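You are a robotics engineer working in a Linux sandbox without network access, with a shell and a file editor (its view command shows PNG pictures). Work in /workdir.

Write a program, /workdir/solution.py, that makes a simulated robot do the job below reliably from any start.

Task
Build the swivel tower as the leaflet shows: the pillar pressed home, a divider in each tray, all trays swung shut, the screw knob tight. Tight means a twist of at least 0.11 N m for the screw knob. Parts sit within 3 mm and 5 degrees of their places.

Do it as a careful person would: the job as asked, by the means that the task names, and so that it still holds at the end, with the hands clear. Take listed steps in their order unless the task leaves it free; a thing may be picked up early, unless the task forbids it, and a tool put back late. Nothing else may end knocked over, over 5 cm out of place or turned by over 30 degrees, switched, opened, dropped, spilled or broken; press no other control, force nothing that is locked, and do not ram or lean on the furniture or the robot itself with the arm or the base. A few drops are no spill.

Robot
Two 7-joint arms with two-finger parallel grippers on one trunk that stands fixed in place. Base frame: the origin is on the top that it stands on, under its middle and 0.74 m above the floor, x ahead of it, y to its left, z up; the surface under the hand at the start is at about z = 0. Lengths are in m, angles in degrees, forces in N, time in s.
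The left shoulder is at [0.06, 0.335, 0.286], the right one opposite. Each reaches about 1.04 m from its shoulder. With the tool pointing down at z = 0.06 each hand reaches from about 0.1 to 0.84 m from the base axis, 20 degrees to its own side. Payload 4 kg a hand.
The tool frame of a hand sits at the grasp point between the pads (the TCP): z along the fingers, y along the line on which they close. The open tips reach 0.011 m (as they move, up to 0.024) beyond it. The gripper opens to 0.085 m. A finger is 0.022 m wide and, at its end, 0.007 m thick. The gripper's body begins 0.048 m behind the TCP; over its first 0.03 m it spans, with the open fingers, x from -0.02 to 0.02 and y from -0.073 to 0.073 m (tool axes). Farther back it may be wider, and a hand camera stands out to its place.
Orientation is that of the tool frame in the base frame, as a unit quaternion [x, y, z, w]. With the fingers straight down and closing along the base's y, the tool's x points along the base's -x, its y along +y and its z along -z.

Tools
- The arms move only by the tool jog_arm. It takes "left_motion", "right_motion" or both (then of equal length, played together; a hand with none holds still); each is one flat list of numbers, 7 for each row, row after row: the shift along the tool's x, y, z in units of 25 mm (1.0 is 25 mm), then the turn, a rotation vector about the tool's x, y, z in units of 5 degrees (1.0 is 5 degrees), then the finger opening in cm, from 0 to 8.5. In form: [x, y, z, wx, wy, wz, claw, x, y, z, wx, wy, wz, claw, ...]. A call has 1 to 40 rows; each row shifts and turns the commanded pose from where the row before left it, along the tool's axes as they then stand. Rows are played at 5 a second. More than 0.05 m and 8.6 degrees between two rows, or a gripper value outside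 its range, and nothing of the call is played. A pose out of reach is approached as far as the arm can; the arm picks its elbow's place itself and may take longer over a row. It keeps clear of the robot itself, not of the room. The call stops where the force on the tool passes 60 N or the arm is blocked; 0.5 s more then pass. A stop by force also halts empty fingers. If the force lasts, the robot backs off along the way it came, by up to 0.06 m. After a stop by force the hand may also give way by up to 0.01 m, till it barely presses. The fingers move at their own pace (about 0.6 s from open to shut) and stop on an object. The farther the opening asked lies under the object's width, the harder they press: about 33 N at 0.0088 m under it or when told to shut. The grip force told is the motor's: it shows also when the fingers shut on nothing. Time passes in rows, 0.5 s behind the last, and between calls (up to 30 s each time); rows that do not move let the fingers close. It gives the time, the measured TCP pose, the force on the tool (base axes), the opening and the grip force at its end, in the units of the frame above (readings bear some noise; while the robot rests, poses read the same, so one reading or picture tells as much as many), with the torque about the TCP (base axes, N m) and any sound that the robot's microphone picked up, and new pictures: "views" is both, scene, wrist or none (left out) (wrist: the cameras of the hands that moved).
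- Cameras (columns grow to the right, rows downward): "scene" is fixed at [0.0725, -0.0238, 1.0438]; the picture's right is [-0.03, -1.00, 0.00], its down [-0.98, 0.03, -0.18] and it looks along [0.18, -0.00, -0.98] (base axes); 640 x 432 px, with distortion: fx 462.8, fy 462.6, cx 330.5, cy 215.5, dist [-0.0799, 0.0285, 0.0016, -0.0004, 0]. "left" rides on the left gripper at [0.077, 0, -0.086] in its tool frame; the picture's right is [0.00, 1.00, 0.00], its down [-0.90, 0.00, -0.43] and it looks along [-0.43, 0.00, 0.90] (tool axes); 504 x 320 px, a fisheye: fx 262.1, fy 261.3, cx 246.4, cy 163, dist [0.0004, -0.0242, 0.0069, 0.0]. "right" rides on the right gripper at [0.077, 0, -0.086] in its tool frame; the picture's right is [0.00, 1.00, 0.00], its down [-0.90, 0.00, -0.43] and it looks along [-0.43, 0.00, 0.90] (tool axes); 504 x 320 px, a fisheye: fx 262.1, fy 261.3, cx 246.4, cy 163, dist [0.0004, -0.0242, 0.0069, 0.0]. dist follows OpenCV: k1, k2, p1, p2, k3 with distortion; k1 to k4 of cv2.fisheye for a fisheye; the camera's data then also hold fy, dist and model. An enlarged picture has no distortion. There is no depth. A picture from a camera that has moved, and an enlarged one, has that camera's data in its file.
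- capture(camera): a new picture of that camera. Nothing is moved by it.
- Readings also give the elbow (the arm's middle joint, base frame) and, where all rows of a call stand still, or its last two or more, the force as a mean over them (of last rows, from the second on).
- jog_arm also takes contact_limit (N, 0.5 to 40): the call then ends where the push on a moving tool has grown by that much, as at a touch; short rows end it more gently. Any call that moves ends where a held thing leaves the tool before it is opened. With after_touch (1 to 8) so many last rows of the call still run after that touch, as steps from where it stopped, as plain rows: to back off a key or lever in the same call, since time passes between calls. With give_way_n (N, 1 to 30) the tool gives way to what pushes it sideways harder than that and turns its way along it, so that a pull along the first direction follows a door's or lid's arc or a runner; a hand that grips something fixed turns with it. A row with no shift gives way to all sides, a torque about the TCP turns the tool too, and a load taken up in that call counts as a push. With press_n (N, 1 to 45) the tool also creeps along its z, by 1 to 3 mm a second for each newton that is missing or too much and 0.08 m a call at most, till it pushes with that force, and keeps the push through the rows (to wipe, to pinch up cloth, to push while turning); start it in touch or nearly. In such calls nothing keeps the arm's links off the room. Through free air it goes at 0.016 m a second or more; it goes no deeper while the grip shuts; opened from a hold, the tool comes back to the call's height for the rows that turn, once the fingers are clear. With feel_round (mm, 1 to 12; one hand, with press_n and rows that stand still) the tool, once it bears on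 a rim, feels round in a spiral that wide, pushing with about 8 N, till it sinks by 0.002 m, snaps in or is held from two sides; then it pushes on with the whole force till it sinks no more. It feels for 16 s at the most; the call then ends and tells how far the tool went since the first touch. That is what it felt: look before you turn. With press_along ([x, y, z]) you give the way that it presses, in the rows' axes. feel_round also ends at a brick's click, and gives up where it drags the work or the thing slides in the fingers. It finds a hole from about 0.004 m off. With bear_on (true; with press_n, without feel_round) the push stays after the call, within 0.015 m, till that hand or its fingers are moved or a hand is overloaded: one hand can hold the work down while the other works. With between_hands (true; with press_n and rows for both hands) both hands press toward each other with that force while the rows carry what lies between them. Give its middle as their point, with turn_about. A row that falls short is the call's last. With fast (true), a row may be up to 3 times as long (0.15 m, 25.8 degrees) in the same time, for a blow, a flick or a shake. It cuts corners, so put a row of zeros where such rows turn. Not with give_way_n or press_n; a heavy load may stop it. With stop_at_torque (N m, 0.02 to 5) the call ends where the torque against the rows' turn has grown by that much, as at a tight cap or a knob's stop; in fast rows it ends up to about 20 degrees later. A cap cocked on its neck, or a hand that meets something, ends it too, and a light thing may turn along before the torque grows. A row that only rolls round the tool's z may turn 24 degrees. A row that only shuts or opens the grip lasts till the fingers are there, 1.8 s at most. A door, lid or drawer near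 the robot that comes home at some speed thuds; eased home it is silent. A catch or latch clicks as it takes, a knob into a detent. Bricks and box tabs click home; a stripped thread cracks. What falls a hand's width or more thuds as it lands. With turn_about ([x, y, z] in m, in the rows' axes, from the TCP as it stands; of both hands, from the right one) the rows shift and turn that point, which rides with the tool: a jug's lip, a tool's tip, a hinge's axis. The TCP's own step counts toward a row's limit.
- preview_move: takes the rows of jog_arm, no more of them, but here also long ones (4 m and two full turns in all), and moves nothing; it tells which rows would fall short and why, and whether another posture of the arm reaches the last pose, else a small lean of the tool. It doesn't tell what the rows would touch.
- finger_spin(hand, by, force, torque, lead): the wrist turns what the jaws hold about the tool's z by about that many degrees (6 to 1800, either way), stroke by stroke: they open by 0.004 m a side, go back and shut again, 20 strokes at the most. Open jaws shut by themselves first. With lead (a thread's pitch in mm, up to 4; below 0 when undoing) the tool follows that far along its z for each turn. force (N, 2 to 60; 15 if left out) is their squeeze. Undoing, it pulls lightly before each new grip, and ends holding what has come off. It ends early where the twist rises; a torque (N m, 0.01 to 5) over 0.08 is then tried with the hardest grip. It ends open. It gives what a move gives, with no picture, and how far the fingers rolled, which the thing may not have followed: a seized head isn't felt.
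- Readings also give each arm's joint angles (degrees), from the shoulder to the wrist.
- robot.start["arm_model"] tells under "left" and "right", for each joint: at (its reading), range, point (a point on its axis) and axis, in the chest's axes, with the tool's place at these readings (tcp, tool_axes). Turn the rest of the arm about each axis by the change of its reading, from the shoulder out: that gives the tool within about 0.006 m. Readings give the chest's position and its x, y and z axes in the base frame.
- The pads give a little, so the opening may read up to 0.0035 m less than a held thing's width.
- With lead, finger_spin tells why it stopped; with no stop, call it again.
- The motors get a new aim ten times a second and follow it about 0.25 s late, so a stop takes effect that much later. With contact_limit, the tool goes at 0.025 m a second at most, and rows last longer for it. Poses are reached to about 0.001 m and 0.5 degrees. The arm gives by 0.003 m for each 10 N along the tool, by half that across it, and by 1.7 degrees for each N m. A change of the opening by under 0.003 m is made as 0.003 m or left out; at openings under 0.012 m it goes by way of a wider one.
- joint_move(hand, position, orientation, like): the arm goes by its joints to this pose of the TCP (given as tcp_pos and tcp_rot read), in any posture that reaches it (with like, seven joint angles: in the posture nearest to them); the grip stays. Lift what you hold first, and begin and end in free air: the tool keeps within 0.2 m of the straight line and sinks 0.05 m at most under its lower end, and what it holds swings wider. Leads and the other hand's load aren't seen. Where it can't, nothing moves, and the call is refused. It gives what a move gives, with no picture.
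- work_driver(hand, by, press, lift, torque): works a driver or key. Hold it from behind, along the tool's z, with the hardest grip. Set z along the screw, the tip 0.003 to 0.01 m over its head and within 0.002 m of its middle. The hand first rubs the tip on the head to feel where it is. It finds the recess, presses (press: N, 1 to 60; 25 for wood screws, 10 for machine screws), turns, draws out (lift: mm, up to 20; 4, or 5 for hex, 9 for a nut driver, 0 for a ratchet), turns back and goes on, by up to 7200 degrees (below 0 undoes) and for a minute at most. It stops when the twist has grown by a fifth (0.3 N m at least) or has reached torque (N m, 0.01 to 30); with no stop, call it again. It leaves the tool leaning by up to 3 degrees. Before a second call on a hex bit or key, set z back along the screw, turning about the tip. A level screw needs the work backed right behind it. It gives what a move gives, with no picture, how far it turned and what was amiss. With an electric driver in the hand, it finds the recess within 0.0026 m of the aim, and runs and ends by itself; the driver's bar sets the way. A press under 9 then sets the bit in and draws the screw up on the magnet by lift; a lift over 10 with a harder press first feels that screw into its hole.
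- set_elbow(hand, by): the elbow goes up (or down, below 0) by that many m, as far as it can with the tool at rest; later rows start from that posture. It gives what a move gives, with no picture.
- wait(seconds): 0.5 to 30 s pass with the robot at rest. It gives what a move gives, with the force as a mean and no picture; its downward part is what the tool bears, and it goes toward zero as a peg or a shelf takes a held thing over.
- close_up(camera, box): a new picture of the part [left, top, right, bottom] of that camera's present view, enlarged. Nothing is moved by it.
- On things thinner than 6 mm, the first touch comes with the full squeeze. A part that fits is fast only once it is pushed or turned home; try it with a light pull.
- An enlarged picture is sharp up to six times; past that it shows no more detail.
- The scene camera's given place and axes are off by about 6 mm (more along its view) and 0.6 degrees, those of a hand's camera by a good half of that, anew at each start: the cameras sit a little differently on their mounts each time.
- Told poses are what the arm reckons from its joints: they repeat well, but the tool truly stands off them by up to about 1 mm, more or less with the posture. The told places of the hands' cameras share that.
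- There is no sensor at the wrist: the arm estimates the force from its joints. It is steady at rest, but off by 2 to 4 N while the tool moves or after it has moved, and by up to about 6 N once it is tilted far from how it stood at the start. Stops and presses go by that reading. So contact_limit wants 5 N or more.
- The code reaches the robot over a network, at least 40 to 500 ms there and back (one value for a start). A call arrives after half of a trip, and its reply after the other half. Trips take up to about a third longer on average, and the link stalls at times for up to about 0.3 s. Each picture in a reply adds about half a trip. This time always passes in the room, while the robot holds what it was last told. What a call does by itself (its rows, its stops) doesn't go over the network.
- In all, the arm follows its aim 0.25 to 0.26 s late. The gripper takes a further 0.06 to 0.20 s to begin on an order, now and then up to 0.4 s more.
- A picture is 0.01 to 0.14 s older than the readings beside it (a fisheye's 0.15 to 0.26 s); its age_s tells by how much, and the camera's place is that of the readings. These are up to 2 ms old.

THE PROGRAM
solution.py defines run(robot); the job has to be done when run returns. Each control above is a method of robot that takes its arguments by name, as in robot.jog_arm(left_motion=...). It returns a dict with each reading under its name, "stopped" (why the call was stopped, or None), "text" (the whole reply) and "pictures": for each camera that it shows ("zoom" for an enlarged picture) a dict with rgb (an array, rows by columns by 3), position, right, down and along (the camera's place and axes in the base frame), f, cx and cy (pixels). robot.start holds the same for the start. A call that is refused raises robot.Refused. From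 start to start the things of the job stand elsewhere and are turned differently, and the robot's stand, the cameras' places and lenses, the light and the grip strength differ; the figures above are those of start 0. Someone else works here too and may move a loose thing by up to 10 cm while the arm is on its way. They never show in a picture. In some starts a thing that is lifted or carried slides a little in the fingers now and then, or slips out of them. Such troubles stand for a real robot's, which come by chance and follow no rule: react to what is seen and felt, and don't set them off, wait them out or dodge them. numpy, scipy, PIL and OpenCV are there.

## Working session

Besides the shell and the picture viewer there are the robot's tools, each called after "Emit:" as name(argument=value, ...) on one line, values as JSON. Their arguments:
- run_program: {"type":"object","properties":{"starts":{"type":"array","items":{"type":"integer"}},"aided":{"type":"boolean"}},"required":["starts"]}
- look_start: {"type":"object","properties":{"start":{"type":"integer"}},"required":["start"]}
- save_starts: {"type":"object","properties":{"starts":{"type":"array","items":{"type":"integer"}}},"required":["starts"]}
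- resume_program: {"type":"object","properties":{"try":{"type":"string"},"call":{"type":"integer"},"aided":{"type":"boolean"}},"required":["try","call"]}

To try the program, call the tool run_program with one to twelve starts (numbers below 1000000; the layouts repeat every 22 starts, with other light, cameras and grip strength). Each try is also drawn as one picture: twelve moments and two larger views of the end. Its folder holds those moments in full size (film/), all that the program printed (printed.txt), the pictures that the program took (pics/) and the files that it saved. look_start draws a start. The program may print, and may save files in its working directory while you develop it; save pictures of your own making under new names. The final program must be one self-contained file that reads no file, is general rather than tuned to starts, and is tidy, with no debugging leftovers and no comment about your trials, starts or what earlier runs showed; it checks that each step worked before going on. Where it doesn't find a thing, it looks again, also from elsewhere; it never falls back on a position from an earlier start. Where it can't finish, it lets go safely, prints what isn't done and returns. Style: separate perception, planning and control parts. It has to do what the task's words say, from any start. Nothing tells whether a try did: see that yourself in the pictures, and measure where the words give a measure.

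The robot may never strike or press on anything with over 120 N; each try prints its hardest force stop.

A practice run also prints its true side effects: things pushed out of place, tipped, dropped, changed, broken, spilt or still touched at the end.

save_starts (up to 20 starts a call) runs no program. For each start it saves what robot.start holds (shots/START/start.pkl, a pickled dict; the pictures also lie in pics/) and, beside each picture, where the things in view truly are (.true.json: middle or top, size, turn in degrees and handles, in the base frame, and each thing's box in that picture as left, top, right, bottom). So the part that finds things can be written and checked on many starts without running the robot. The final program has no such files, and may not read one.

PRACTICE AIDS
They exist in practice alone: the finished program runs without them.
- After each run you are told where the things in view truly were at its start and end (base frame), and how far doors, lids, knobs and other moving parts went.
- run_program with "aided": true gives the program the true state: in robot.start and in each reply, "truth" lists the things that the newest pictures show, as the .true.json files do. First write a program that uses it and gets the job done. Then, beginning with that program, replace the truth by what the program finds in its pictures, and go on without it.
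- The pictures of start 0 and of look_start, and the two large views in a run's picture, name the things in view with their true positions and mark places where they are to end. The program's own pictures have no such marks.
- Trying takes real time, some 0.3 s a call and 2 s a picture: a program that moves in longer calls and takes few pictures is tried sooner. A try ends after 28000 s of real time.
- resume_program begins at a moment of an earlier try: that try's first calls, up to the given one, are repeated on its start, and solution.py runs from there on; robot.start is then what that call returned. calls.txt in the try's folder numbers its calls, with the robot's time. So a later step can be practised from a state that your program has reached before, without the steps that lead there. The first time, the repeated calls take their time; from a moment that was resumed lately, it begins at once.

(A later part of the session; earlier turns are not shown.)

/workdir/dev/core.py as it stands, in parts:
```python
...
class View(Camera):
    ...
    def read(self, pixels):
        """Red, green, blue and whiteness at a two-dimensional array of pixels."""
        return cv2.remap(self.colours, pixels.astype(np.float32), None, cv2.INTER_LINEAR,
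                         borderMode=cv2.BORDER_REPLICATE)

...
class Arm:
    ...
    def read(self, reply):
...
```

```bash
cd /workdir; sed -n 1,400p src/40_planning.py
```

```text
# ======================================================================================
# Planning
# ======================================================================================

@dataclass(eq=False)
class Grip:
    """A way to hold a part."""
    pose: np.ndarray    # of the tool, in the part's frame
    width: float        # the opening that holds the part
    opening: float      # the opening that goes round it
    cost: float

    @property
    def lean(self):
        """How far the tool leans when the part is upright."""
        return 180 - tilt_of(self.pose)


@dataclass(eq=False)
class Kind:
    """A kind of part: its shape and the ways to hold it."""
    shape: Shape
    grips: list                 # those in which it can be fitted
    spare: list                 # those that only serve to set it upright after a fall
    turns: tuple = (0,)         # turns about its z that leave it the same
    leeway: float = 2.5 * MM    # how far from its seat it may be seen to sit


@dataclass
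class Step:
    """A step of the leaflet: a part, its seat in the tower, and the height where it enters."""
    name: str
    kind: Kind
    seat: np.ndarray
    entry: float

    @property
    def lift(self):
        """How far above its seat the part is clear of the tower."""
        return self.entry - self.seat[2, 3] + 7 * MM


def pinch(at, lean, depth, width, room, cost=0.0):
    """A grip that closes along the y of a frame, with the tips `depth` beyond its origin.

    The tool comes down along the frame's z, leaning toward its x.  The depth, the part's width
    and the room beside each open finger are in millimetres.
    """
    pose = at @ turn_y(lean) @ shift(z=finger_reach(width * MM) - depth * MM) @ DOWN
    return Grip(pose, width * MM, (width + 2 * room) * MM, cost)


def spot_at(x, y, z):
    return shift(x * MM, y * MM, z * MM)


def both_ways(grips):
    """Grips with the camera on either side."""
    return [replace(grip, pose=grip.pose @ turn_z(roll)) for grip in grips for roll in (0, 180)]


def round_grips(height, depth, width, room, leans, cost=0):
    """Grips from all sides on something round that stands on the part's axis."""
    return both_ways(pinch(spot_at(0, 0, height) @ turn_z(yaw), lean, depth, width, room,
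                           cost + min(lean / 25, 2))
                     for lean in leans for yaw in range(0, 360 if lean % 180 else 180, 15))


def wall_grips():
    """Grips on a tray's wall, clear of its ribs, its handle and its sleeve.

    The best are upright and let the camera look down on the sleeve.
    """
    grips = both_ways(pinch(turn_z(angle - 90) @ spot_at(0, 39.4, 17), lean, 7, 4.5, 6.75)
                      for angle in (-62, -49, -36, 35, 50, 130, 145, 216, 229, 242)
                      for lean in (0, 12, -12, 24, -24, 35, -35))
    return [replace(grip, cost=grip.lean / 25 + 2 * max(-grip.pose[2, 0], 0)
                    + ((inv(grip.pose) @ ROD)[0, 3] < -0.015)) for grip in grips]


def edge_grips():
    """Grips on a divider's top edge; those that lean keep the knuckles off the rod."""
    ways = ((0, 11.5, 0), (16, 11.5, 6), (13, 11.8, 12), (10, 12.7, 17), (6, 14, 24), (0, 15, 30))
    return both_ways(pinch(spot_at(side * offset, 0, height), side * lean, 0, 3, 5.5,
                           lean / 40 + offset / 40)
                     for offset, height, lean in ways for side in (1, -1))


def fallen_divider_grips():
    """Grips across a divider that lies flat, and on its faces from the ends and from below."""
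    across = [pinch(spot_at(x, 0, 10) @ turn_x(side * 90), lean, 2 - abs(lean) / 7, 20, 6,
                    abs(lean) / 15 + (24 - abs(x)) / 20)
              for x in (24, -24, 12, -12, 0) for side in (1, -1) for lean in (0, 18, -18)]
    ends = [pinch(spot_at(side * 28, 0, 10), side * lean, 4, 3, 5.5, 0.5)
            for side in (1, -1) for lean in (55, 90, 125, 155)]
    below = [pinch(spot_at(x, 0, 8), 180, 0, 3, 5.5, 1) for x in (22, -22, 0)]
    return both_ways(across + ends + below)


def face_grips(radius, height, thickness, angles):
    """Grips on both faces of a disc, from its rim."""
    return both_ways(pinch(turn_z(angle) @ spot_at(radius, 0, height) @ turn_y(90) @ turn_z(90),
                           0, 0, thickness, 6, 1) for angle in angles)


def ear_grips(at, depth, width, leans):
    """Grips across something round that stands out from a disc at a frame's x."""
    return both_ways(pinch(at, lean, depth, width, 6, 1.5) for lean in leans)


ANY_TURN = tuple(range(0, 360, 15))
PILLAR_KIND = Kind(
    PILLAR, round_grips(103, 12, 16, 12, (0, 15, 28)),
    round_grips(100, 1, 16, 8, (45, 58)) + round_grips(85, 3, 16, 8, (58,))
    + round_grips(64, 5, 16, 8, (90, 115)) + round_grips(30, 5, 16, 8, (90, 125, 180)),
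    ANY_TURN, 8 * MM)
TRAY_KIND = Kind(
    TRAY, wall_grips(),
    face_grips(26, 12, 24, (-60, -30, 0, 30, 150, 180, 210, 240))
    + ear_grips(spot_at(0, 55, 11) @ turn_z(90), 2, 19, (55, 90, 120, 150, 180)),
    leeway=5 * MM)
DIVIDER_KIND = Kind(DIVIDER, edge_grips(), fallen_divider_grips(), (0, 180), 4 * MM)
LID_KIND = Kind(
    LID, round_grips(18, 8, 17, 9.5, (0,)) + round_grips(19, 4, 17, 9.5, (18, 32)),
    round_grips(20, 0, 17, 8, (52,)) + face_grips(27, 3.5, 7, (-120, -90, -60, -30, 0, 30, 135))
    + ear_grips(spot_at(0, 55, 5) @ turn_z(90), 2, 25, (90, 120, 150, 180))
    + ear_grips(spot_at(-53, 0, 5) @ turn_z(180), 2, 22, (90, 120, 150, 180)))
KNOB_KIND = Kind(
    KNOB, round_grips(15, 7, 28, 8, (0,)),
    round_grips(15, 5, 28, 8, (18, 33)) + round_grips(14, 2, 28, 7, (45, 57))
    + round_grips(5, 0, 18, 7, (180,)) + round_grips(14, 3, 28, 6, (90, 125, 155), cost=2),
    ANY_TURN, 9 * MM)
TURNING_GRIP = KNOB_KIND.grips[0]


def leaflet():
    """The steps of the leaflet, in their order."""
    steps = [Step("pillar", PILLAR_KIND, PEG @ shift(z=FOOT_TOP), PEG_TOP)]
    for level, tray in enumerate(TRAY_HUES):
        base = FOOT_TOP + level * TRAY_HEIGHT
        steps += [Step(tray, TRAY_KIND, shift(z=base), STUD_TOP),
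                  Step(f"divider of the {tray}", DIVIDER_KIND, shift(z=base + TRAY_FLOOR),
                       base + TRAY_HEIGHT)]
    return steps + [Step("lid", LID_KIND, shift(z=LID_SEAT), STUD_TOP),
                    Step("knob", KNOB_KIND, ROD @ shift(z=THREAD_START), STUD_TOP)]


class Chain:
    """The kinematics of one arm."""
    WRIST = 0.3095
    LEAST_ROOM = np.radians([5, 4, 5, 3, 5, 3, 6])    # what each joint keeps from its ends

    def __init__(self, model, chest):
        self.zero, self.limits = np.radians(model["at"]), np.radians(model["range"])
        self.limits[4] = np.radians([-110, 110])    # farther round, the wrist would flip over
        self.refused = []                           # joints that the robot would not swing to
        self.points = place(chest, model["point"])
        self.axes = unit(np.array(model["axis"]) @ chest[:3, :3].T)
        tool = shift(*model["tcp"])
        tool[:3, :3] = Rotation.from_matrix(np.array(model["tool_axes"]).T).as_matrix()
        self.tool = chest @ tool
        self.base, self.shoulder = shift(*self.points[0, :2]), self.points[1]
        self.upper = norm(self.points[3] - self.points[1])
        self.fore = norm(self.points[5] - self.points[3])

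    def forward(self, joints):
        """The tool's pose, the Jacobian and the elbow's place."""
        rotation, offset, points, axes = np.eye(3), np.zeros(3), [], []
        for point, axis, angle in zip(self.points, self.axes, joints - self.zero):
            points.append(rotation @ point + offset)
            axes.append(rotation @ axis)
            rotation = rotation @ cv2.Rodrigues(axis * angle)[0]
            offset = points[-1] - rotation @ point
        pose = shift(*offset)
        pose[:3, :3] = rotation
        pose = pose @ self.tool
        return pose, np.c_[np.cross(axes, pose[:3, 3] - points), axes].T, points[3]

    def solve(self, joints, pose, free=1.0, rounds=6):
        """The nearest joints that reach a pose, moving only the free ones, and the elbow's place."""
        for _ in range(rounds):
            now, jacobian, elbow = self.forward(joints)
            jacobian = jacobian * free
            turned = cv2.Rodrigues(pose[:3, :3] @ now[:3, :3].T)[0].ravel()
            error = np.r_[pose[:3, 3] - now[:3, 3], turned]
            step = jacobian.T @ np.linalg.solve(jacobian @ jacobian.T + 1e-5 * np.eye(6), error)
            joints = joints + step / max(1, 2 * abs(step).max())
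            if norm(error) < 0.01:
                return joints, elbow
        return None, None

    def follow(self, joints, poses):
        """The joints along a path, moved as little as can be, as the arm does it.

        Returns the last joints and the elbow's places, or None if a joint nears its end.
        """
        least, elbows = np.minimum(self.LEAST_ROOM, self.room(joints) - 0.01), []
        for pose in poses:
            joints, elbow = self.solve(joints, pose)
            if joints is None or (self.room(joints) < least).any():
                return None
            elbows.append(elbow)
        return joints, np.array(elbows)

    def natural(self, pose, swivel):
        """The joints that reach a pose with the elbow up and the third at `swivel`, or None."""
        joints = np.radians([0, 15, swivel, 90, 0, 75, 0])
        have, want = (complex(*(self.wrist(tool) - self.shoulder)[:2])
                      for tool in (self.forward(joints)[0], pose))
        joints[0] = np.angle(want / have) * np.sign(self.axes[0, 2])
        tool, jacobian, _ = self.forward(joints)
        joints[6] = np.radians(yaw_of(inv(tool) @ pose)) * np.sign(jacobian[3:, 6] @ tool[:3, 2])
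        joints = self.solve(joints, pose, np.arange(7) != 2, 20)[0]
        if joints is None:
            return None
        joints = np.radians(wrap(np.degrees(joints)))
        return joints if (self.room(joints) > self.LEAST_ROOM).all() else None

    def room(self, joints):
        return np.minimum(joints - self.limits[:, 0], self.limits[:, 1] - joints)

    def wrist(self, pose):
        return pose[:3, 3] - self.WRIST * pose[:3, 2]

    def forearm(self, pose):
        """The direction of the forearm with the elbow up."""
        out = self.wrist(pose) - self.shoulder
        length = norm(out)
        along = np.clip((length ** 2 + self.fore ** 2 - self.upper ** 2) / (2 * length),
                        -self.fore, self.fore)
        under = unit(out * out[2] - [0, 0, length ** 2])
        return (out / length * along + under * np.sqrt(self.fore ** 2 - along ** 2)) / self.fore

    def elbow(self, pose):
        return self.wrist(pose) - self.fore * self.forearm(pose)

    def roll(self, pose):
        """About the angle of the last joint for a pose: 180 with the camera toward the base."""
        x, y, _ = self.forearm(pose) @ pose[:3, :3]
        return np.degrees(np.arctan2(-y, x))

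    def upright(self, point, roll):
        """The pose that points straight down at a point with the given roll."""
        pose = shift(*point) @ DOWN
        return pose @ turn_z(roll - self.roll(pose))

    def is_easy(self, joints):
        """Whether the elbow is still near its highest place and the shoulder is not wound up."""
        pose, _, elbow = self.forward(joints)
        out = unit(self.wrist(pose) - self.shoulder)
        aside = unit(np.cross([0, 0, 1], out)) @ (elbow - self.shoulder)
        return abs(aside) < 0.17 and abs(joints[2]) < np.radians(80)

    def strain(self, pose):
        """How awkward a pose is with the elbow up: 0 is easy, inf is out of reach."""
        out = self.wrist(pose) - self.shoulder
        length = norm(out)
        if not 0.252 < length < self.upper + self.fore - 0.018:
            return np.inf
        forearm, side = self.forearm(pose), unit(np.cross([0, 0, 1], out))
        ahead, aside, under = np.array([forearm, side, np.cross(side, forearm)]) @ pose[:3, 2]
        bend, twist = np.degrees(np.arctan2([np.hypot(aside, under), abs(aside)], [ahead, under]))
        over = np.maximum([(0.29 - length) / 0.04, (length - 0.66) / 0.05, (bend - 98) / 12,
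                           (32 - bend) / 14, (twist - 70) / 20, (abs(self.roll(pose)) - 140) / 25], 0)
        return np.inf if bend > 113 or twist > 105 else float((over ** 2).sum())

    def balls(self, poses, elbows):
        """Balls (x, y, z, radius) that hold the arm and its hand at each pose of a path."""
        poses, share = np.array(poses), np.linspace(0.2, 1, 5)[:, None, None]
        wrists = poses[:, :3, 3] - self.WRIST * poses[:, :3, 2]
        links = np.vstack([self.shoulder + share * (elbows - self.shoulder),
                           elbows + share * (wrists - elbows)]).reshape(-1, 3)
        hand = np.vstack([place(pose, HAND_BALLS[:, :3]) for pose in poses])
        return np.vstack([np.c_[links, np.full(len(links), 0.05)],
                          np.c_[hand, np.tile(HAND_BALLS[:, 3], len(poses))]])


HAND_BALLS = np.array([(0, 0, -250, 50), (0, 0, -195, 48), (0, 0, -135, 45), (55, 22, -158, 35),
                       (55, -22, -158, 35), (80, 0, -105, 27), (-38, 0, -105, 28), (0, 0, -80, 35),
                       (0, 48, -68, 28), (0, -48, -68, 28), (0, 0, -30, 32), (0, 0, 5, 22)]) * MM


def ball_gap(first, second):
    return (cdist(first[:, :3], second[:, :3]) - first[:, 3:] - second[:, 3]).min()


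def glide(start, end, step=0.048, angle=8.3, extra_roll=0, pivot=None):
    """Poses from one pose to another: in a straight line, or in an arc round `pivot`."""
    axis = np.cross(start[:3, 2], end[:3, 2])
    swing = unit(axis) * np.arctan2(norm(axis), start[:3, 2] @ end[:3, 2])
    roll = yaw_of(inv(turn(swing) @ start) @ end) + extra_roll
    a, b = start[:3, 3], end[:3, 3]
    length = norm(b - a)
    if pivot is not None:
        first, last = complex(*a[:2] - pivot), complex(*b[:2] - pivot)
        length = np.hypot(abs(np.log(last / first)) * max(abs(first), abs(last)), b[2] - a[2])
    count = int(np.ceil(max(1, length / step, np.hypot(roll, np.degrees(norm(swing))) / angle)))
    poses = []
    for t in np.arange(1, count + 1) / count:
        pose = turn(swing * t) @ start @ turn_z(roll * t)
        pose[:3, 3] = a + (b - a) * t
        if pivot is not None:
            spot = first * (last / first) ** t
            pose[:2, 3] = pivot + [spot.real, spot.imag]
        poses.append(pose)
    return poses


def raised(pose, height):
    """The pose, lifted to at least that height."""
    return shift(z=max(height - pose[2, 3], 0)) @ pose


def climb(start, end):
    """The poses straight up or down from one pose to another; none if they are the same."""
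    return glide(start, end) if abs(end[2, 3] - start[2, 3]) > 1e-6 else []


@dataclass
class Route:
    """A way for an arm, the joints at its end and the room that it sweeps.

    A leg is a list of poses for the tool, or one pose with the joints to swing to.
    """
    legs: list
    joints: np.ndarray
    balls: np.ndarray

    def __add__(self, later):
        return Route(self.legs + later.legs, later.joints, np.vstack([self.balls, later.balls]))


@dataclass
class Site:
    """Where a part is taken or put, what stands round it, and from how far above it is reached."""
    pose: np.ndarray
    things: list
    above: float
    crowding: dict = field(default_factory=dict)    # by the tool's pose
    visits: dict = field(default_factory=dict)      # by arm and grip


@dataclass
class Transfer:
    """A way to carry a part: which arm holds it how, and the pose that it is put to."""
    side: str
    grip: Grip
    target: np.ndarray
    cost: float
    balls: np.ndarray = None


def opposite(side):
    return "left" if side == "right" else "right"


def way_out(pose):
    """The steepest direction in which a part slides out between the pads."""
    return unit(np.array([0, 0, 1]) - pose[2, 1] * pose[:3, 1])


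def robot_solids(chains):
    """The fixed parts of the robot: the arms' bases and the camera pole."""
    solids = [cylinder(55, (0, 80)), box((-110, 75), (-30, 30), (0, 125)),
              cylinder(20, (0, 1000)).moved(shift(0.02) @ turn_y(-13))]
    for chain in chains.values():
        solids += [cylinder(50, (0, 200)).moved(chain.base),
                   cylinder(72, (200, 350)).moved(chain.base)]
    return solids


def bench_solids(bench, board):
    """What surrounds the work place, in the frame of the pillar's stand with the rack at -y.

    The leaflet leans behind stand and rack, and is given more room if it was not seen.  A
    neighbour's things and leaflet lie beyond the rack, and walls close the bench at the back
    and at its other end, where one more leaflet leans.
    """
    def leaning(pose, span):
        return box((-5, 150), span, (0, 305)).moved(pose @ turn_y(27))

    solids = [leaning(BOARD_AT, (-830, -390)), box((-230, 60), (-700, -290), (0, 80)),
              cylinder(24, (0, 46), (-80, 345)), box((-250, 250), (430, 800), (0, 40)),
              box((290, 400), (-1500, 1500), (0, 2000)), box((-1000, 400), (800, 900), (0, 2000)),
              box((-1050, -600), (600, 800), (0, 270))]
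    own = leaning(levelled(board.pose), (-216, 216)) if board else leaning(bench @ BOARD_AT, (-240, 260))
    return [own, *(solid.moved(bench) for solid in solids)]


def lookouts(near, spacing):
    """Places to search from, the nearest first: a grid over the bench, and one in its gaps."""
    steps = [step for step in itertools.product(range(-16, 17), repeat=2) if sum(step) % 2 == 0]
    steps.sort(key=lambda step: norm(step) + 3 * (step[0] % 2))
    spots = near[:2, 3] + np.array(steps) * spacing / 2
    return [shift(x, y) for x, y in spots if 0.03 < x < 0.7 and abs(y) < 0.8]


class Planner:
```

```bash
cd /workdir; sed -n 400,770p src/40_planning.py; cat build.sh dev/rec.py
```

```text
class Planner:
    """Chooses arms, grips and routes that keep clear of everything known."""
    HOVER, HEADROOM, STANDOFF = 0.06, 0.21, 0.08
    TABLE = box((-2000, 2000), (-2000, 2000), (-100, 0))

    def __init__(self, chains):
        self.chains, self.robot, self.bench = chains, robot_solids(chains), []
        self.place, self.skins = shift(), {}
        self.shunned = []    # tool poses at which taking the present part has failed
        self.blamed = []     # the arm that was to carry it, for each try that failed
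        self.neighbour = {side: cylinder(60, (200, 720)).moved(chains[opposite(side)].base)
                          for side in chains}

    def set_bench(self, pose, board):
        self.place, self.bench = pose, bench_solids(pose, board)

    def vantage(self, spot):
        """The point from which a hand looks down on a place, well off where the wall may be."""
        farthest = self.place[1, 3] + 0.65 if self.bench else 0.3
        return np.clip(spot[:3, 3], (0.22, -0.8, 0.32), (0.44, farthest, 0.32))

    def skin(self, gap):
        """Points on the fingers and on the rest of the hand."""
        if gap not in self.skins:
            self.skins[gap] = [np.vstack([solid.surface(spacing) for solid in solids(gap)])
                               for solids, spacing in ((finger_solids, 7 * MM),
                                                       (hand_solids, 12 * MM))]
        return self.skins[gap]

    def crowding(self, pose, gap, things):
        """How near the hand comes to things at a pose: 0 is free, inf is too near."""
        fingers, hand = (place(pose, points) for points in self.skin(gap))
        balls = place(pose, HAND_BALLS[:, :3])

        def near(solids):
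            return [s for s in solids if (s.distance(balls) - HAND_BALLS[:, 3]).min() < 0.045]

        things, fixed = near(things), near(self.robot + self.bench)
        spare = min(clearance(fingers, [*things, self.TABLE]) * 4 - 6 * MM,
                    clearance(hand, things) - 4 * MM, hand[:, 2].min() - 0.015,
                    clearance(np.vstack([fingers, hand]), fixed) - 8 * MM)
        return np.inf if spare < 0 else 1.5 * max(1 - spare / 0.012, 0) ** 2

    def sweep(self, side, poses, elbows):
        """The balls that an arm sweeps, or None if it would meet the bench or the other arm."""
        balls = self.chains[side].balls(poses, np.array(elbows))
        links = balls[:-len(HAND_BALLS) * len(poses)]
        hit = any((solid.distance(links[:, :3]) < links[:, 3]).any() for solid in self.bench)
        hit |= (self.neighbour[side].distance(balls[:, :3]) < balls[:, 3] + 0.005).any()
        return None if hit else balls

    def trace(self, side, joints, poses):
        """The route along given poses, or None if the arm cannot follow them."""
        if not poses:
            return Route([], joints, np.empty((0, 4)))
        followed = self.chains[side].follow(joints, poses)
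        balls = self.sweep(side, poses, followed[1]) if followed else None
        return None if balls is None else Route([(poses, None)], followed[0], balls)

    def route(self, side, joints, start, end, things, load=(), dip=0.0, fussy=False):
        """A route up, across and down, from whose end the tool can sink by `dip` and rise again.

        `load` holds points of a carried part in the tool frame.  A fussy route must leave the
        arm in a good posture.
        """
        body = np.vstack([HAND_BALLS, *(np.r_[point, 0] for point in load)])
        fixed = [*self.bench, *self.robot, self.TABLE]

        def gaps(poses, solids):
            centres = np.stack([place(pose, body[:, :3]) for pose in poses])
            return np.array([(solid.distance(centres) - body[:, 3]).min() for solid in solids])

        allowed = gaps([start, end], fixed) - 4 * MM

        def clear(poses, margin):
            least = np.r_[np.minimum(allowed, margin), [margin] * len(things)]
            return (gaps(poses, fixed + things) > least).all()

        low = shift(z=-dip) @ end
        onward = climb(end, low) + climb(low, raised(end, self.HEADROOM if dip else 0))
        glides, spare = itertools.tee(self.glides(side, joints, start, end, clear))
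        easy = (route for route in glides if self.chains[side].is_easy(route.joints))
        swings, high = self.swings(side, joints, start, end, clear), raised(end, self.HEADROOM)
        both = (first + then for first in self.glides(side, joints, start, high, clear)
                for then in self.swings(side, first.joints, high, end, clear))
        routes = itertools.chain(easy, swings, both, () if fussy else spare)
        return next((route for route in routes if self.trace(side, route.joints, onward)), None)

    def glides(self, side, joints, start, end, clear):
        """The lowest clear routes in rows: a straight one, and one round the shoulder."""
        chain = self.chains[side]
        roll = 360 * round((chain.roll(end) - chain.roll(start) - yaw_of(inv(start) @ end)) / 360)
        for pivot in (None, chain.shoulder[:2]):
            for height in np.arange(min(start[2, 3], end[2, 3]), 0.45, 0.02):
                up, over = raised(start, height), raised(end, height)
                if clear([up, *glide(up, over, 0.02, 12, roll, pivot)], 0.015):
                    poses = (climb(start, up) + glide(up, over, extra_roll=roll, pivot=pivot)
                             + climb(over, end))
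                    route = self.trace(side, joints, poses)
                    if route:
                        yield route
                    break

    def swings(self, side, joints, start, end, clear):
        """Clear routes that cross over by the joints, into the posture with the elbow up."""
        chain = self.chains[side]
        heights = np.arange(min(start[2, 3], end[2, 3]), 0.45, 0.03)
        for swivel in (0, 35, -35):
            for height in heights[heights > 0.11]:
                up, over = raised(start, height), raised(end, height)
                goal = chain.natural(over, swivel)
                if goal is None or any(abs(goal - other).max() < 0.3 for other in chain.refused):
                    continue
                first = self.trace(side, joints, climb(start, up))
                last = first and self.trace(side, goal, climb(over, end))
                if not last:
                    continue
                poses, _, elbows = zip(*map(chain.forward, np.linspace(first.joints, goal, 24)))
                balls, path = self.sweep(side, poses, elbows), np.array(poses)[:, :3, 3]
                if (balls is not None and balls[:, 2].min() > 0.08 and clear(poses, 0.035)
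                        and cdist(path, np.linspace(path[0], path[-1])).min(1).max() < 0.18
                        and path[:, 2].min() > height - 0.04):
                    yield first + Route([(over, goal)], goal, balls) + last
                    break

    def berths(self, side, start):
        """Poses at which an idle hand can wait, each with the room that its arm then takes."""
        chain, outward = self.chains[side], 1 if side == "left" else -1
        roll = np.clip(chain.roll(start), -120, 120)
        for out, angle in itertools.product((0.38, 0.5, 0.28), range(-20, 121, 20)):
            pose = chain.upright(place(chain.base @ turn_z(outward * angle), (out, 0, 0.32)), roll)
            if clearance(place(pose, HAND_BALLS[:, :3]), self.bench) > 0.07:
                yield pose, chain.balls([pose], chain.elbow(pose)[None])

    def can_yield(self, side, joints, pose, wanted):
        """Whether an idle arm is, or could be put, out of the room that is wanted."""
        chain = self.chains[side]
        now = chain.balls([pose], chain.forward(joints)[2][None])
        return any(ball_gap(balls, wanted) > 0.015
                   for _, balls in itertools.chain([(pose, now)], self.berths(side, pose)))

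    def parking(self, side, joints, start, things, wanted, taken):
        """A route out of the room that is `wanted`, which avoids the room that is `taken`."""
        chain = self.chains[side]
        berths = [(ball_gap(balls, wanted), pose) for pose, balls in self.berths(side, start)]
        route_to = functools.cache(lambda k: self.route(side, joints, start, berths[k][1], things))
        for margin, k in itertools.product((0.12, 0.06, 0.02, 0), range(len(berths))):
            gap, end = berths[k]
            route = gap > margin - 0.03 and route_to(k)
            there = route and chain.balls([end], chain.forward(route.joints)[2][None])
            if route and ball_gap(there, wanted) > margin and ball_gap(route.balls, taken) > -0.01:
                return route
        return None

    def roll_range(self, side, joints, pose, gap, things):
        """The least and the greatest roll that the tool can take on the spot, and their room."""
        chain, ends, balls = self.chains[side], [], [np.empty((0, 4))]
        for way in (-1, 1):
            at, roll = joints, chain.roll(pose)
            while way * roll < 120:
                rolled = chain.upright(pose[:3, 3], roll + 8 * way)
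                route = self.crowding(rolled, gap, things) < np.inf and self.trace(side, at, [rolled])
                if not route:
                    break
                at, roll = route.joints, roll + 8 * way
                balls.append(route.balls)
            ends.append(roll)
        return *ends, np.vstack(balls)

    def picks(self, source, arms, grips):
        """All ways to take a part that are in reach and clear, the cheapest first."""
        picks = []
        for (side, (_, now)), grip in itertools.product(arms.items(), grips):
            chain, pose = self.chains[side], source.pose @ grip.pose
            if pose[2, 2] < -0.4:
                failed = sum(norm((pose - other)[:3, 3]) < 0.012
                             and abs(pose[:3, 1] @ other[:3, 1]) > 0.9 for other in self.shunned)
                cost = (grip.cost + 2 * failed + max(self.blamed.count(side) - 1, 0)
                        + self.effort(side, source, pose, grip.opening)
                        + abs(chain.roll(pose) - chain.roll(now)) / 600)
                picks += [Transfer(side, grip, None, cost)] * bool(cost < np.inf)
        return sorted(picks, key=lambda pick: pick.cost)

    def choices(self, kind, source, target, picks):
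        """The transfers that begin with some picks and end clear, the cheapest first."""
        choices = []
        for pick, angle in itertools.product(picks, kind.turns):
            chain, grip, part = self.chains[pick.side], pick.grip, target.pose @ turn_z(angle)
            cost = pick.cost + self.effort(pick.side, target, part @ grip.pose, grip.opening)
            if cost < np.inf:
                cost += abs(chain.roll(part @ grip.pose) - chain.roll(source.pose @ grip.pose)) / 600
                choices.append(Transfer(pick.side, grip, part, cost))
        return sorted(choices, key=lambda choice: choice.cost)

    def effort(self, side, site, pose, opening):
        """How hard it is for an arm to work at a pose: 0 is easy, inf is impossible."""
        chain = self.chains[side]
        strain, room = chain.strain(pose), self.neighbour[side].distance(chain.wrist(pose))
        if strain == np.inf or room < 0.06:
            return np.inf
        strain += max((0.16 - room) / 0.05, 0) ** 2
        key = tuple(np.rint(pose[:3].ravel() * 1000).astype(int))
        if key not in site.crowding:
            site.crowding[key] = self.crowding(pose, opening, site.things)
        return strain + site.crowding[key]

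    def visit(self, side, joints, start, site, low, load=()):
        """The route to a site, down to a pose there and up again, or None."""
        high = shift(z=site.above) @ low
        over = self.route(side, joints, start, high, site.things, load, site.above, True)
        dip = over and self.trace(side, over.joints, climb(high, low) + climb(low, high))
        return dip and over + dip

    def rehearse(self, kind, source, target, choice, arms):
        """Whether the arm can make a transfer from where it is; notes the room that it needs."""
        side, grip = choice.side, choice.grip
        if (side, grip) not in source.visits:
            source.visits[side, grip] = self.visit(side, *arms[side], source, source.pose @ grip.pose)
        route = source.visits[side, grip]
        if route and target:
            start = shift(z=source.above) @ source.pose @ grip.pose
            load = place(inv(grip.pose), kind.shape.skin())
            then = self.visit(side, route.joints, start, target, choice.target @ grip.pose, load)
            route = then and route + then
        choice.balls, other = route and route.balls, opposite(side)
        return bool(route) and self.can_yield(other, *arms[other], route.balls)

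    def transfer(self, kind, source, target, arms, picks):
        """The cheapest transfer that an arm can follow, or None; with no target, a mere pick."""
        tried = []
        for choice in self.choices(kind, source, target, picks) if target else picks:
            pick = source.pose @ choice.grip.pose
            alike = sum(side == choice.side and norm(pose - pick) < 0.3 for side, pose in tried)
            if alike < 2 and len(tried) < 16:
                if self.rehearse(kind, source, target, choice, arms):
                    return choice
                tried.append((choice.side, pick))
        return None

    def free_spots(self, shape, things):
        """A few places on the table with room for a part, as near to both arms as can be."""
        radius = norm(shape.skin()[:, :2], axis=1).max() / MM
        disc = np.vstack([arc((radius + 8) * share, 2, spacing=8) for share in (1, 0.7, 0.35)])

        def ease(spot):
            return sum(min(chain.strain(chain.upright(place(spot, (0, 0, 0.03)), 0)), 3)
                       for chain in self.chains.values())

        def room(spot):
            return clearance(place(spot, disc[:, :3]), things + self.robot + self.bench)

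        spots = [self.place @ shift(x, y) for x in np.arange(-0.39, -0.02, 0.03)
                 for y in np.arange(-0.23, 0.36, 0.03)]
        chosen = []
        for spot in sorted(spots, key=lambda spot: ease(spot) - 5 * min(room(spot), 0.04)):
            if len(chosen) < 6 and room(spot) > 0 and all(apart(spot, s) > 0.07 for s in chosen):
                chosen.append(spot)
        return chosen

    def stops(self, kind, things, target, arms):
        """Where a part may be stood on its way to a target, each with the cost of going on."""
        stops = []
        for spot in self.free_spots(kind.shape, things):
            for angle in (0,) if kind.turns == ANY_TURN else np.arange(4) * 90 / len(kind.turns):
                stop = Site(spot @ turn_z(angle), things, self.HOVER)
                onward = self.choices(kind, stop, target, self.picks(stop, arms, kind.grips))
                stops.append((onward[0].cost if onward else 100, stop))
        return sorted(stops, key=lambda stop: stop[0])

    def relay(self, kind, source, stops, arms, picks):
        """The cheapest transfer to one of some stops, and its cost with that of going on."""
        ways = [(choice.cost + onward, stop) for onward, stop in stops
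                for choice in self.choices(kind, source, stop, picks)[:1]]
        for cost, stop in sorted(ways, key=lambda way: way[0])[:8]:
            choice = self.transfer(kind, source, stop, arms, picks)
            if choice:
                return cost, choice
        return np.inf, None

    def landings(self, kind, side, grip, stops):
        """The poses at which an arm can stand a part that it holds, the best first."""
        costs = [(onward + self.effort(side, stop, pose @ grip.pose, grip.opening), pose)
                 for onward, stop in stops for pose in (stop.pose @ turn_z(a) for a in kind.turns)]
        return [pose for cost, pose in sorted(costs, key=lambda way: way[0]) if cost < 100]

    def layings(self, kind, side, grip, things):
        """The poses at which an arm that points straight down can lay down a part that it holds."""
        height = max(place(inv(grip.pose), kind.shape.skin())[:, 2].max(), finger_reach(grip.width))
        return [self.chains[side].upright(place(spot, (0, 0, height)), roll) @ inv(grip.pose)
                for spot in self.free_spots(kind.shape, things) for roll in (0, 90, -90)]

    def can_share(self, first, second):
        """Whether two hands keep clear of each other in their grips on one part."""
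        if first.pose[:3, 2] @ second.pose[:3, 2] > 0.55:
            return False
        for still, moving in ((first, second), (second, first)):
            solids = [solid.moved(inv(moving.pose) @ still.pose)
                      for solid in finger_solids(still.width) + hand_solids(still.width)]
            for gap, back in ((moving.width, 0), (moving.opening, 0), (moving.opening, 0.02)):
                if clearance(np.vstack(self.skin(gap)) - [0, 0, back], solids) < 4 * MM:
                    return False
        return True

    def takeovers(self, kind, side, held, stops):
        """Grips for the other arm on a held part: first those in which it can stand the part,
        then those from which it can hand it back in such a grip, then any that lean less."""
        grips = sorted(kind.grips + kind.spare, key=lambda grip: grip.cost + grip.lean / 100)

        @functools.cache
        def stands(side, grip):
            return grip.lean < 60 and any(
                onward < 100 and self.chains[side].strain(stop.pose @ turn_z(angle) @ grip.pose) < 2
                for onward, stop in stops for angle in kind.turns[::2])

        def returns(grip):
            return any(stands(side, other) and self.can_share(grip, other) for other in grips[:150])

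        for suits in (lambda grip: stands(opposite(side), grip), returns,
                      lambda grip: grip.lean < held.lean - 30):
            yield from (grip for grip in grips if self.can_share(held, grip) and suits(grip))

    def meetings(self, side, held, taken, things):
        """The poses of a part at which the other arm can take it over, each with its cost."""
        across = unit(held.pose[:3, 2] - taken.pose[:3, 2]) * (-1 if side == "left" else 1)
        frame = shift(*held.pose[:3, 3])
        frame[:3, :3] = Rotation.align_vectors([across], [[0, 1, 0]])[0].as_matrix()
        hands, found = ((side, held), (opposite(side), taken)), []
        middle = np.clip(self.place[1, 3], -0.3, 0.3)
        for roll, pitch in itertools.product(range(-45, 46, 15), range(0, 360, 20)):
            attitude = turn_x(roll) @ turn_y(pitch) @ inv(frame)
            if max((attitude @ grip.pose)[2, 2] for _, grip in hands) > 0.05:
                continue
            for x, y, yaw in itertools.product((0.26, 0.36), (0, middle / 2, middle), (0, 30, -30)):
                pose = shift(x, y, 0.23) @ turn_z(yaw) @ attitude
                cost = sum(self.chains[arm].strain(pose @ grip.pose) for arm, grip in hands)
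                found.append((cost + 3 * abs(y - middle) + abs(roll) / 90 + abs(yaw) / 90, pose))
        site = Site(shift(), things, 0)
        found = [(cost + sum(self.effort(arm, site, pose @ grip.pose, grip.opening)
                             for arm, grip in hands), pose)
                 for cost, pose in sorted(found, key=lambda way: way[0])[:12]]
        return [way for way in found if way[0] < 12]

    def handover(self, kind, side, held, stops, arms, things):
        """How the other arm can take over a held part, or None."""
        taker, ways = opposite(side), []
        for grip in itertools.islice(self.takeovers(kind, side, held, stops), 40):
            ways += [Transfer(taker, grip, pose, cost + grip.cost)
                     for cost, pose in self.meetings(side, held, grip, things)[:3]]
            if len(ways) > 15:
                break
        load = place(inv(held.pose), kind.shape.skin())
        for way in sorted(ways, key=lambda way: way.cost):
            giving, taking = way.target @ held.pose, way.target @ way.grip.pose
            out, ready = (pose @ shift(z=-self.STANDOFF) for pose in (giving, taking))
            first = self.route(side, *arms[side], giving, things, load)
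            held_out = hand_at(giving, held.width) + Body(kind.shape, way.target).solids()
            second = first and self.route(taker, *arms[taker], ready, things + held_out)
            if (second and self.trace(taker, second.joints, glide(ready, taking))
                    and self.trace(side, first.joints, glide(giving, out))):
                return way
        return None
#!/bin/bash
# build.sh [dev-file ...]: concatenates src/*.py (+ dev extras) into solution.py
cd /workdir; cat src/*.py "$@" > solution.py; cat src/*.py > dev/core.py


# ---------------------------------------------------------------- dev recorder
import pickle as _pk, os as _os, sys as _sys, time as _time, traceback as _tb
class _Rec:
    def __init__(s, robot, past=None):
        s._r, s.Refused, s._past, s._f, s._n = robot, robot.Refused, list(past or []), open("log.pkl", "wb"), 0
        s.start = s._past.pop(0)[2] if s._past else robot.start
        s._save("start", {}, s.start)
    def _save(s, name, kw, reply):
        if isinstance(reply, dict) and reply.get("pictures"):
            reply = dict(reply, pictures={k: dict(p, rgb=cv2.imencode(".png", p["rgb"], [cv2.IMWRITE_PNG_COMPRESSION, 1])[1]) for k, p in reply["pictures"].items()})
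        _pk.dump((name, kw, reply), s._f); s._f.flush()
    def __getattr__(s, name):
        def call(**kw):
            if s._past:
                was, _, reply = s._past.pop(0)
                assert was == name, (was, name, s._n)
            else:
                try: reply = getattr(s._r, name)(**kw)
                except s.Refused as e: reply = str(e)
            s._n += 1; s._save(name, kw, reply)
            if isinstance(reply, dict) and "clock" in reply:
                s._t0 = s.__dict__.get("_t0", reply["clock"])
                if reply["clock"] - s._t0 > LIMIT: raise RuntimeError("dev time limit")
            if isinstance(reply, str): raise s.Refused(reply)
            return reply
        return call
def _load(path):
    out = []
    with open(path, "rb") as f:
        while True:
            try: name, kw, r = _pk.load(f)
            except EOFError: return out
            if isinstance(r, dict):
                for p in (r.get("pictures") or {}).values(): p["rgb"] = cv2.imdecode(p["rgb"], cv2.IMREAD_COLOR)
            out.append((name, kw, r))
SNAP, LIMIT = None, 2500
def _job(robot):
    if not SNAP: return Job(_Rec(robot))
    S = _pk.load(open(SNAP, "rb")); job = Job(_Rec(robot, [("start", {}, S["start"])])); sc = job.scene
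    unpack = lambda d: {k: Body(globals()[s], p) for k, (s, p) in d.items()}
    sc.foot, sc.fixed, sc.loose, sc.built = S["foot"], unpack(S["fixed"]), unpack(S["loose"]), unpack(S["built"])
    for s, a in job.arms.items():
        a.read(S["last"]); a.mount.error, a.mount.weight, a.aim, a.claw = S["arms"][s]
    job.last_seen, job.screwed, job.working, job.pressed = S["last_seen"], S["screwed"], job.arms.get(S["working"]), "pillar" in sc.built
    if S["hold"]:
        side, name, pose, tool = S["hold"]; kind = next(s.kind for s in job.steps if s.name == name)
        job.hold = Hold(job.arms[side], kind.shape, min(kind.grips + kind.spare, key=lambda g: norm(g.pose - pose)), tool)
    job.planner.set_bench(sc.bench(), None); job.survey = lambda: None
    add = job.add; job.add = lambda step: None if step.name in sc.built else add(step)
    job.resumed = S["step"]
    return job
def _go(job):
    job.run()
def run(robot):
    _go(_job(robot))
_stroke = Job.stroke
def _st(s, arm, last):
    noted = s.scene.foot; r = _stroke(s, arm, last)
    if r or s.screwed > 2100: print(f"[{s.screwed:.0f} {r} {yaw_of(inv(noted) @ s.scene.foot):.0f}]", end=" ")
    return r
Job.stroke = _st
```

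```bash
cd /workdir; awk 'length>100{print FILENAME":"FNR": "length": "$0}' src/*.py; python3 -m pyflakes dev/core.py 2>&1 | head; python3 - <<'EOF'
import re,ast
s=open('/workdir/dev/core.py').read(); t=ast.parse(s)
names=[n.name for n in ast.walk(t) if isinstance(n,(ast.FunctionDef,ast.ClassDef))]
names+=[x.id for n in t.body if isinstance(n,ast.Assign) for tt in n.targets for x in ast.walk(tt) if isinstance(x,ast.Name)]
print([n for n in set(names) if len(re.findall(r'\b'+n+r'\b',s))<2])
EOF
```

```text
src/20_shapes.py:224: 105:                   np.vstack([*(arc(7.7, z) for z in range(20, 101, 20)), arc(6, 0.2), arc(6, 120.3)]), 0,
src/30_perception.py:66: 101:         self.fisheye = picture.get("model") == "fisheye"    # its centre counts from a pixel's corner
src/30_perception.py:307: 103:         return place(divider.frame, points + steps[:, None, :3] + np.cross(steps[:, None, 3:], points))
src/30_perception.py:903: 107:     return agreement(guess, [view], solids, 0.1) > 0.45 and looks_right(name, guess, looks, [view], solids)
src/40_planning.py:182: 101:         """The nearest joints that reach a pose, moving only the free ones, and the elbow's place."""
src/40_planning.py:266: 102:                            (32 - bend) / 14, (twist - 70) / 20, (abs(self.roll(pose)) - 140) / 25], 0)
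src/40_planning.py:388: 105:     own = leaning(levelled(board.pose), (-216, 216)) if board else leaning(bench @ BOARD_AT, (-240, 260))
src/40_planning.py:561: 102:                 route = self.crowding(rolled, gap, things) < np.inf and self.trace(side, at, [rolled])
src/40_planning.py:590: 101:                 cost += abs(chain.roll(part @ grip.pose) - chain.roll(source.pose @ grip.pose)) / 600
src/40_planning.py:617: 102:             source.visits[side, grip] = self.visit(side, *arms[side], source, source.pose @ grip.pose)
src/50_control.py:26: 102:         self.joints, self.gap = np.radians(reply[f"{side}_joint angles"]), reply[f"{side}_finger_gap"]
src/50_control.py:123: 101:         """Presses down and turns clockwise round an upright axis; tells if the torque stopped it."""
src/50_control.py:165: 102:         reply = robot.jog_arm(**{f"{arm.side}_motion": arm.rows(part) for arm, part in parts.items()})
src/60_job.py:99: 105:         region, mounts = [(-0.06, min(sides) - 0.25), (0.72, max(sides) + 0.35)], [a.mount for a in arms]
src/60_job.py:227: 101:             return self.scene.solids() + self.load() + hand_at(self.hold.arm.pose, self.hold.arm.gap)
src/60_job.py:233: 102:         return self.planner.route(arm.side, arm.joints, arm.aim, pose, self.obstacles(arm), load, dip)
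src/60_job.py:292: 101:         cost, first = planner.relay(kind, source, planner.stops(kind, seat.things, seat, arms), arms,
src/60_job.py:421: 102:         roll, weight = (-75, 1 / 60) if step.kind is KNOB_KIND else (arm.chain.roll(arm.aim), 1 / 600)
src/60_job.py:626: 101:         self.travel(arm, *(self.over_knob(arm, axis, roll, 0.03) for roll in (0, -60, 60)), dip=0.03)
python3.13: No module named pyflakes
['__add__']
```

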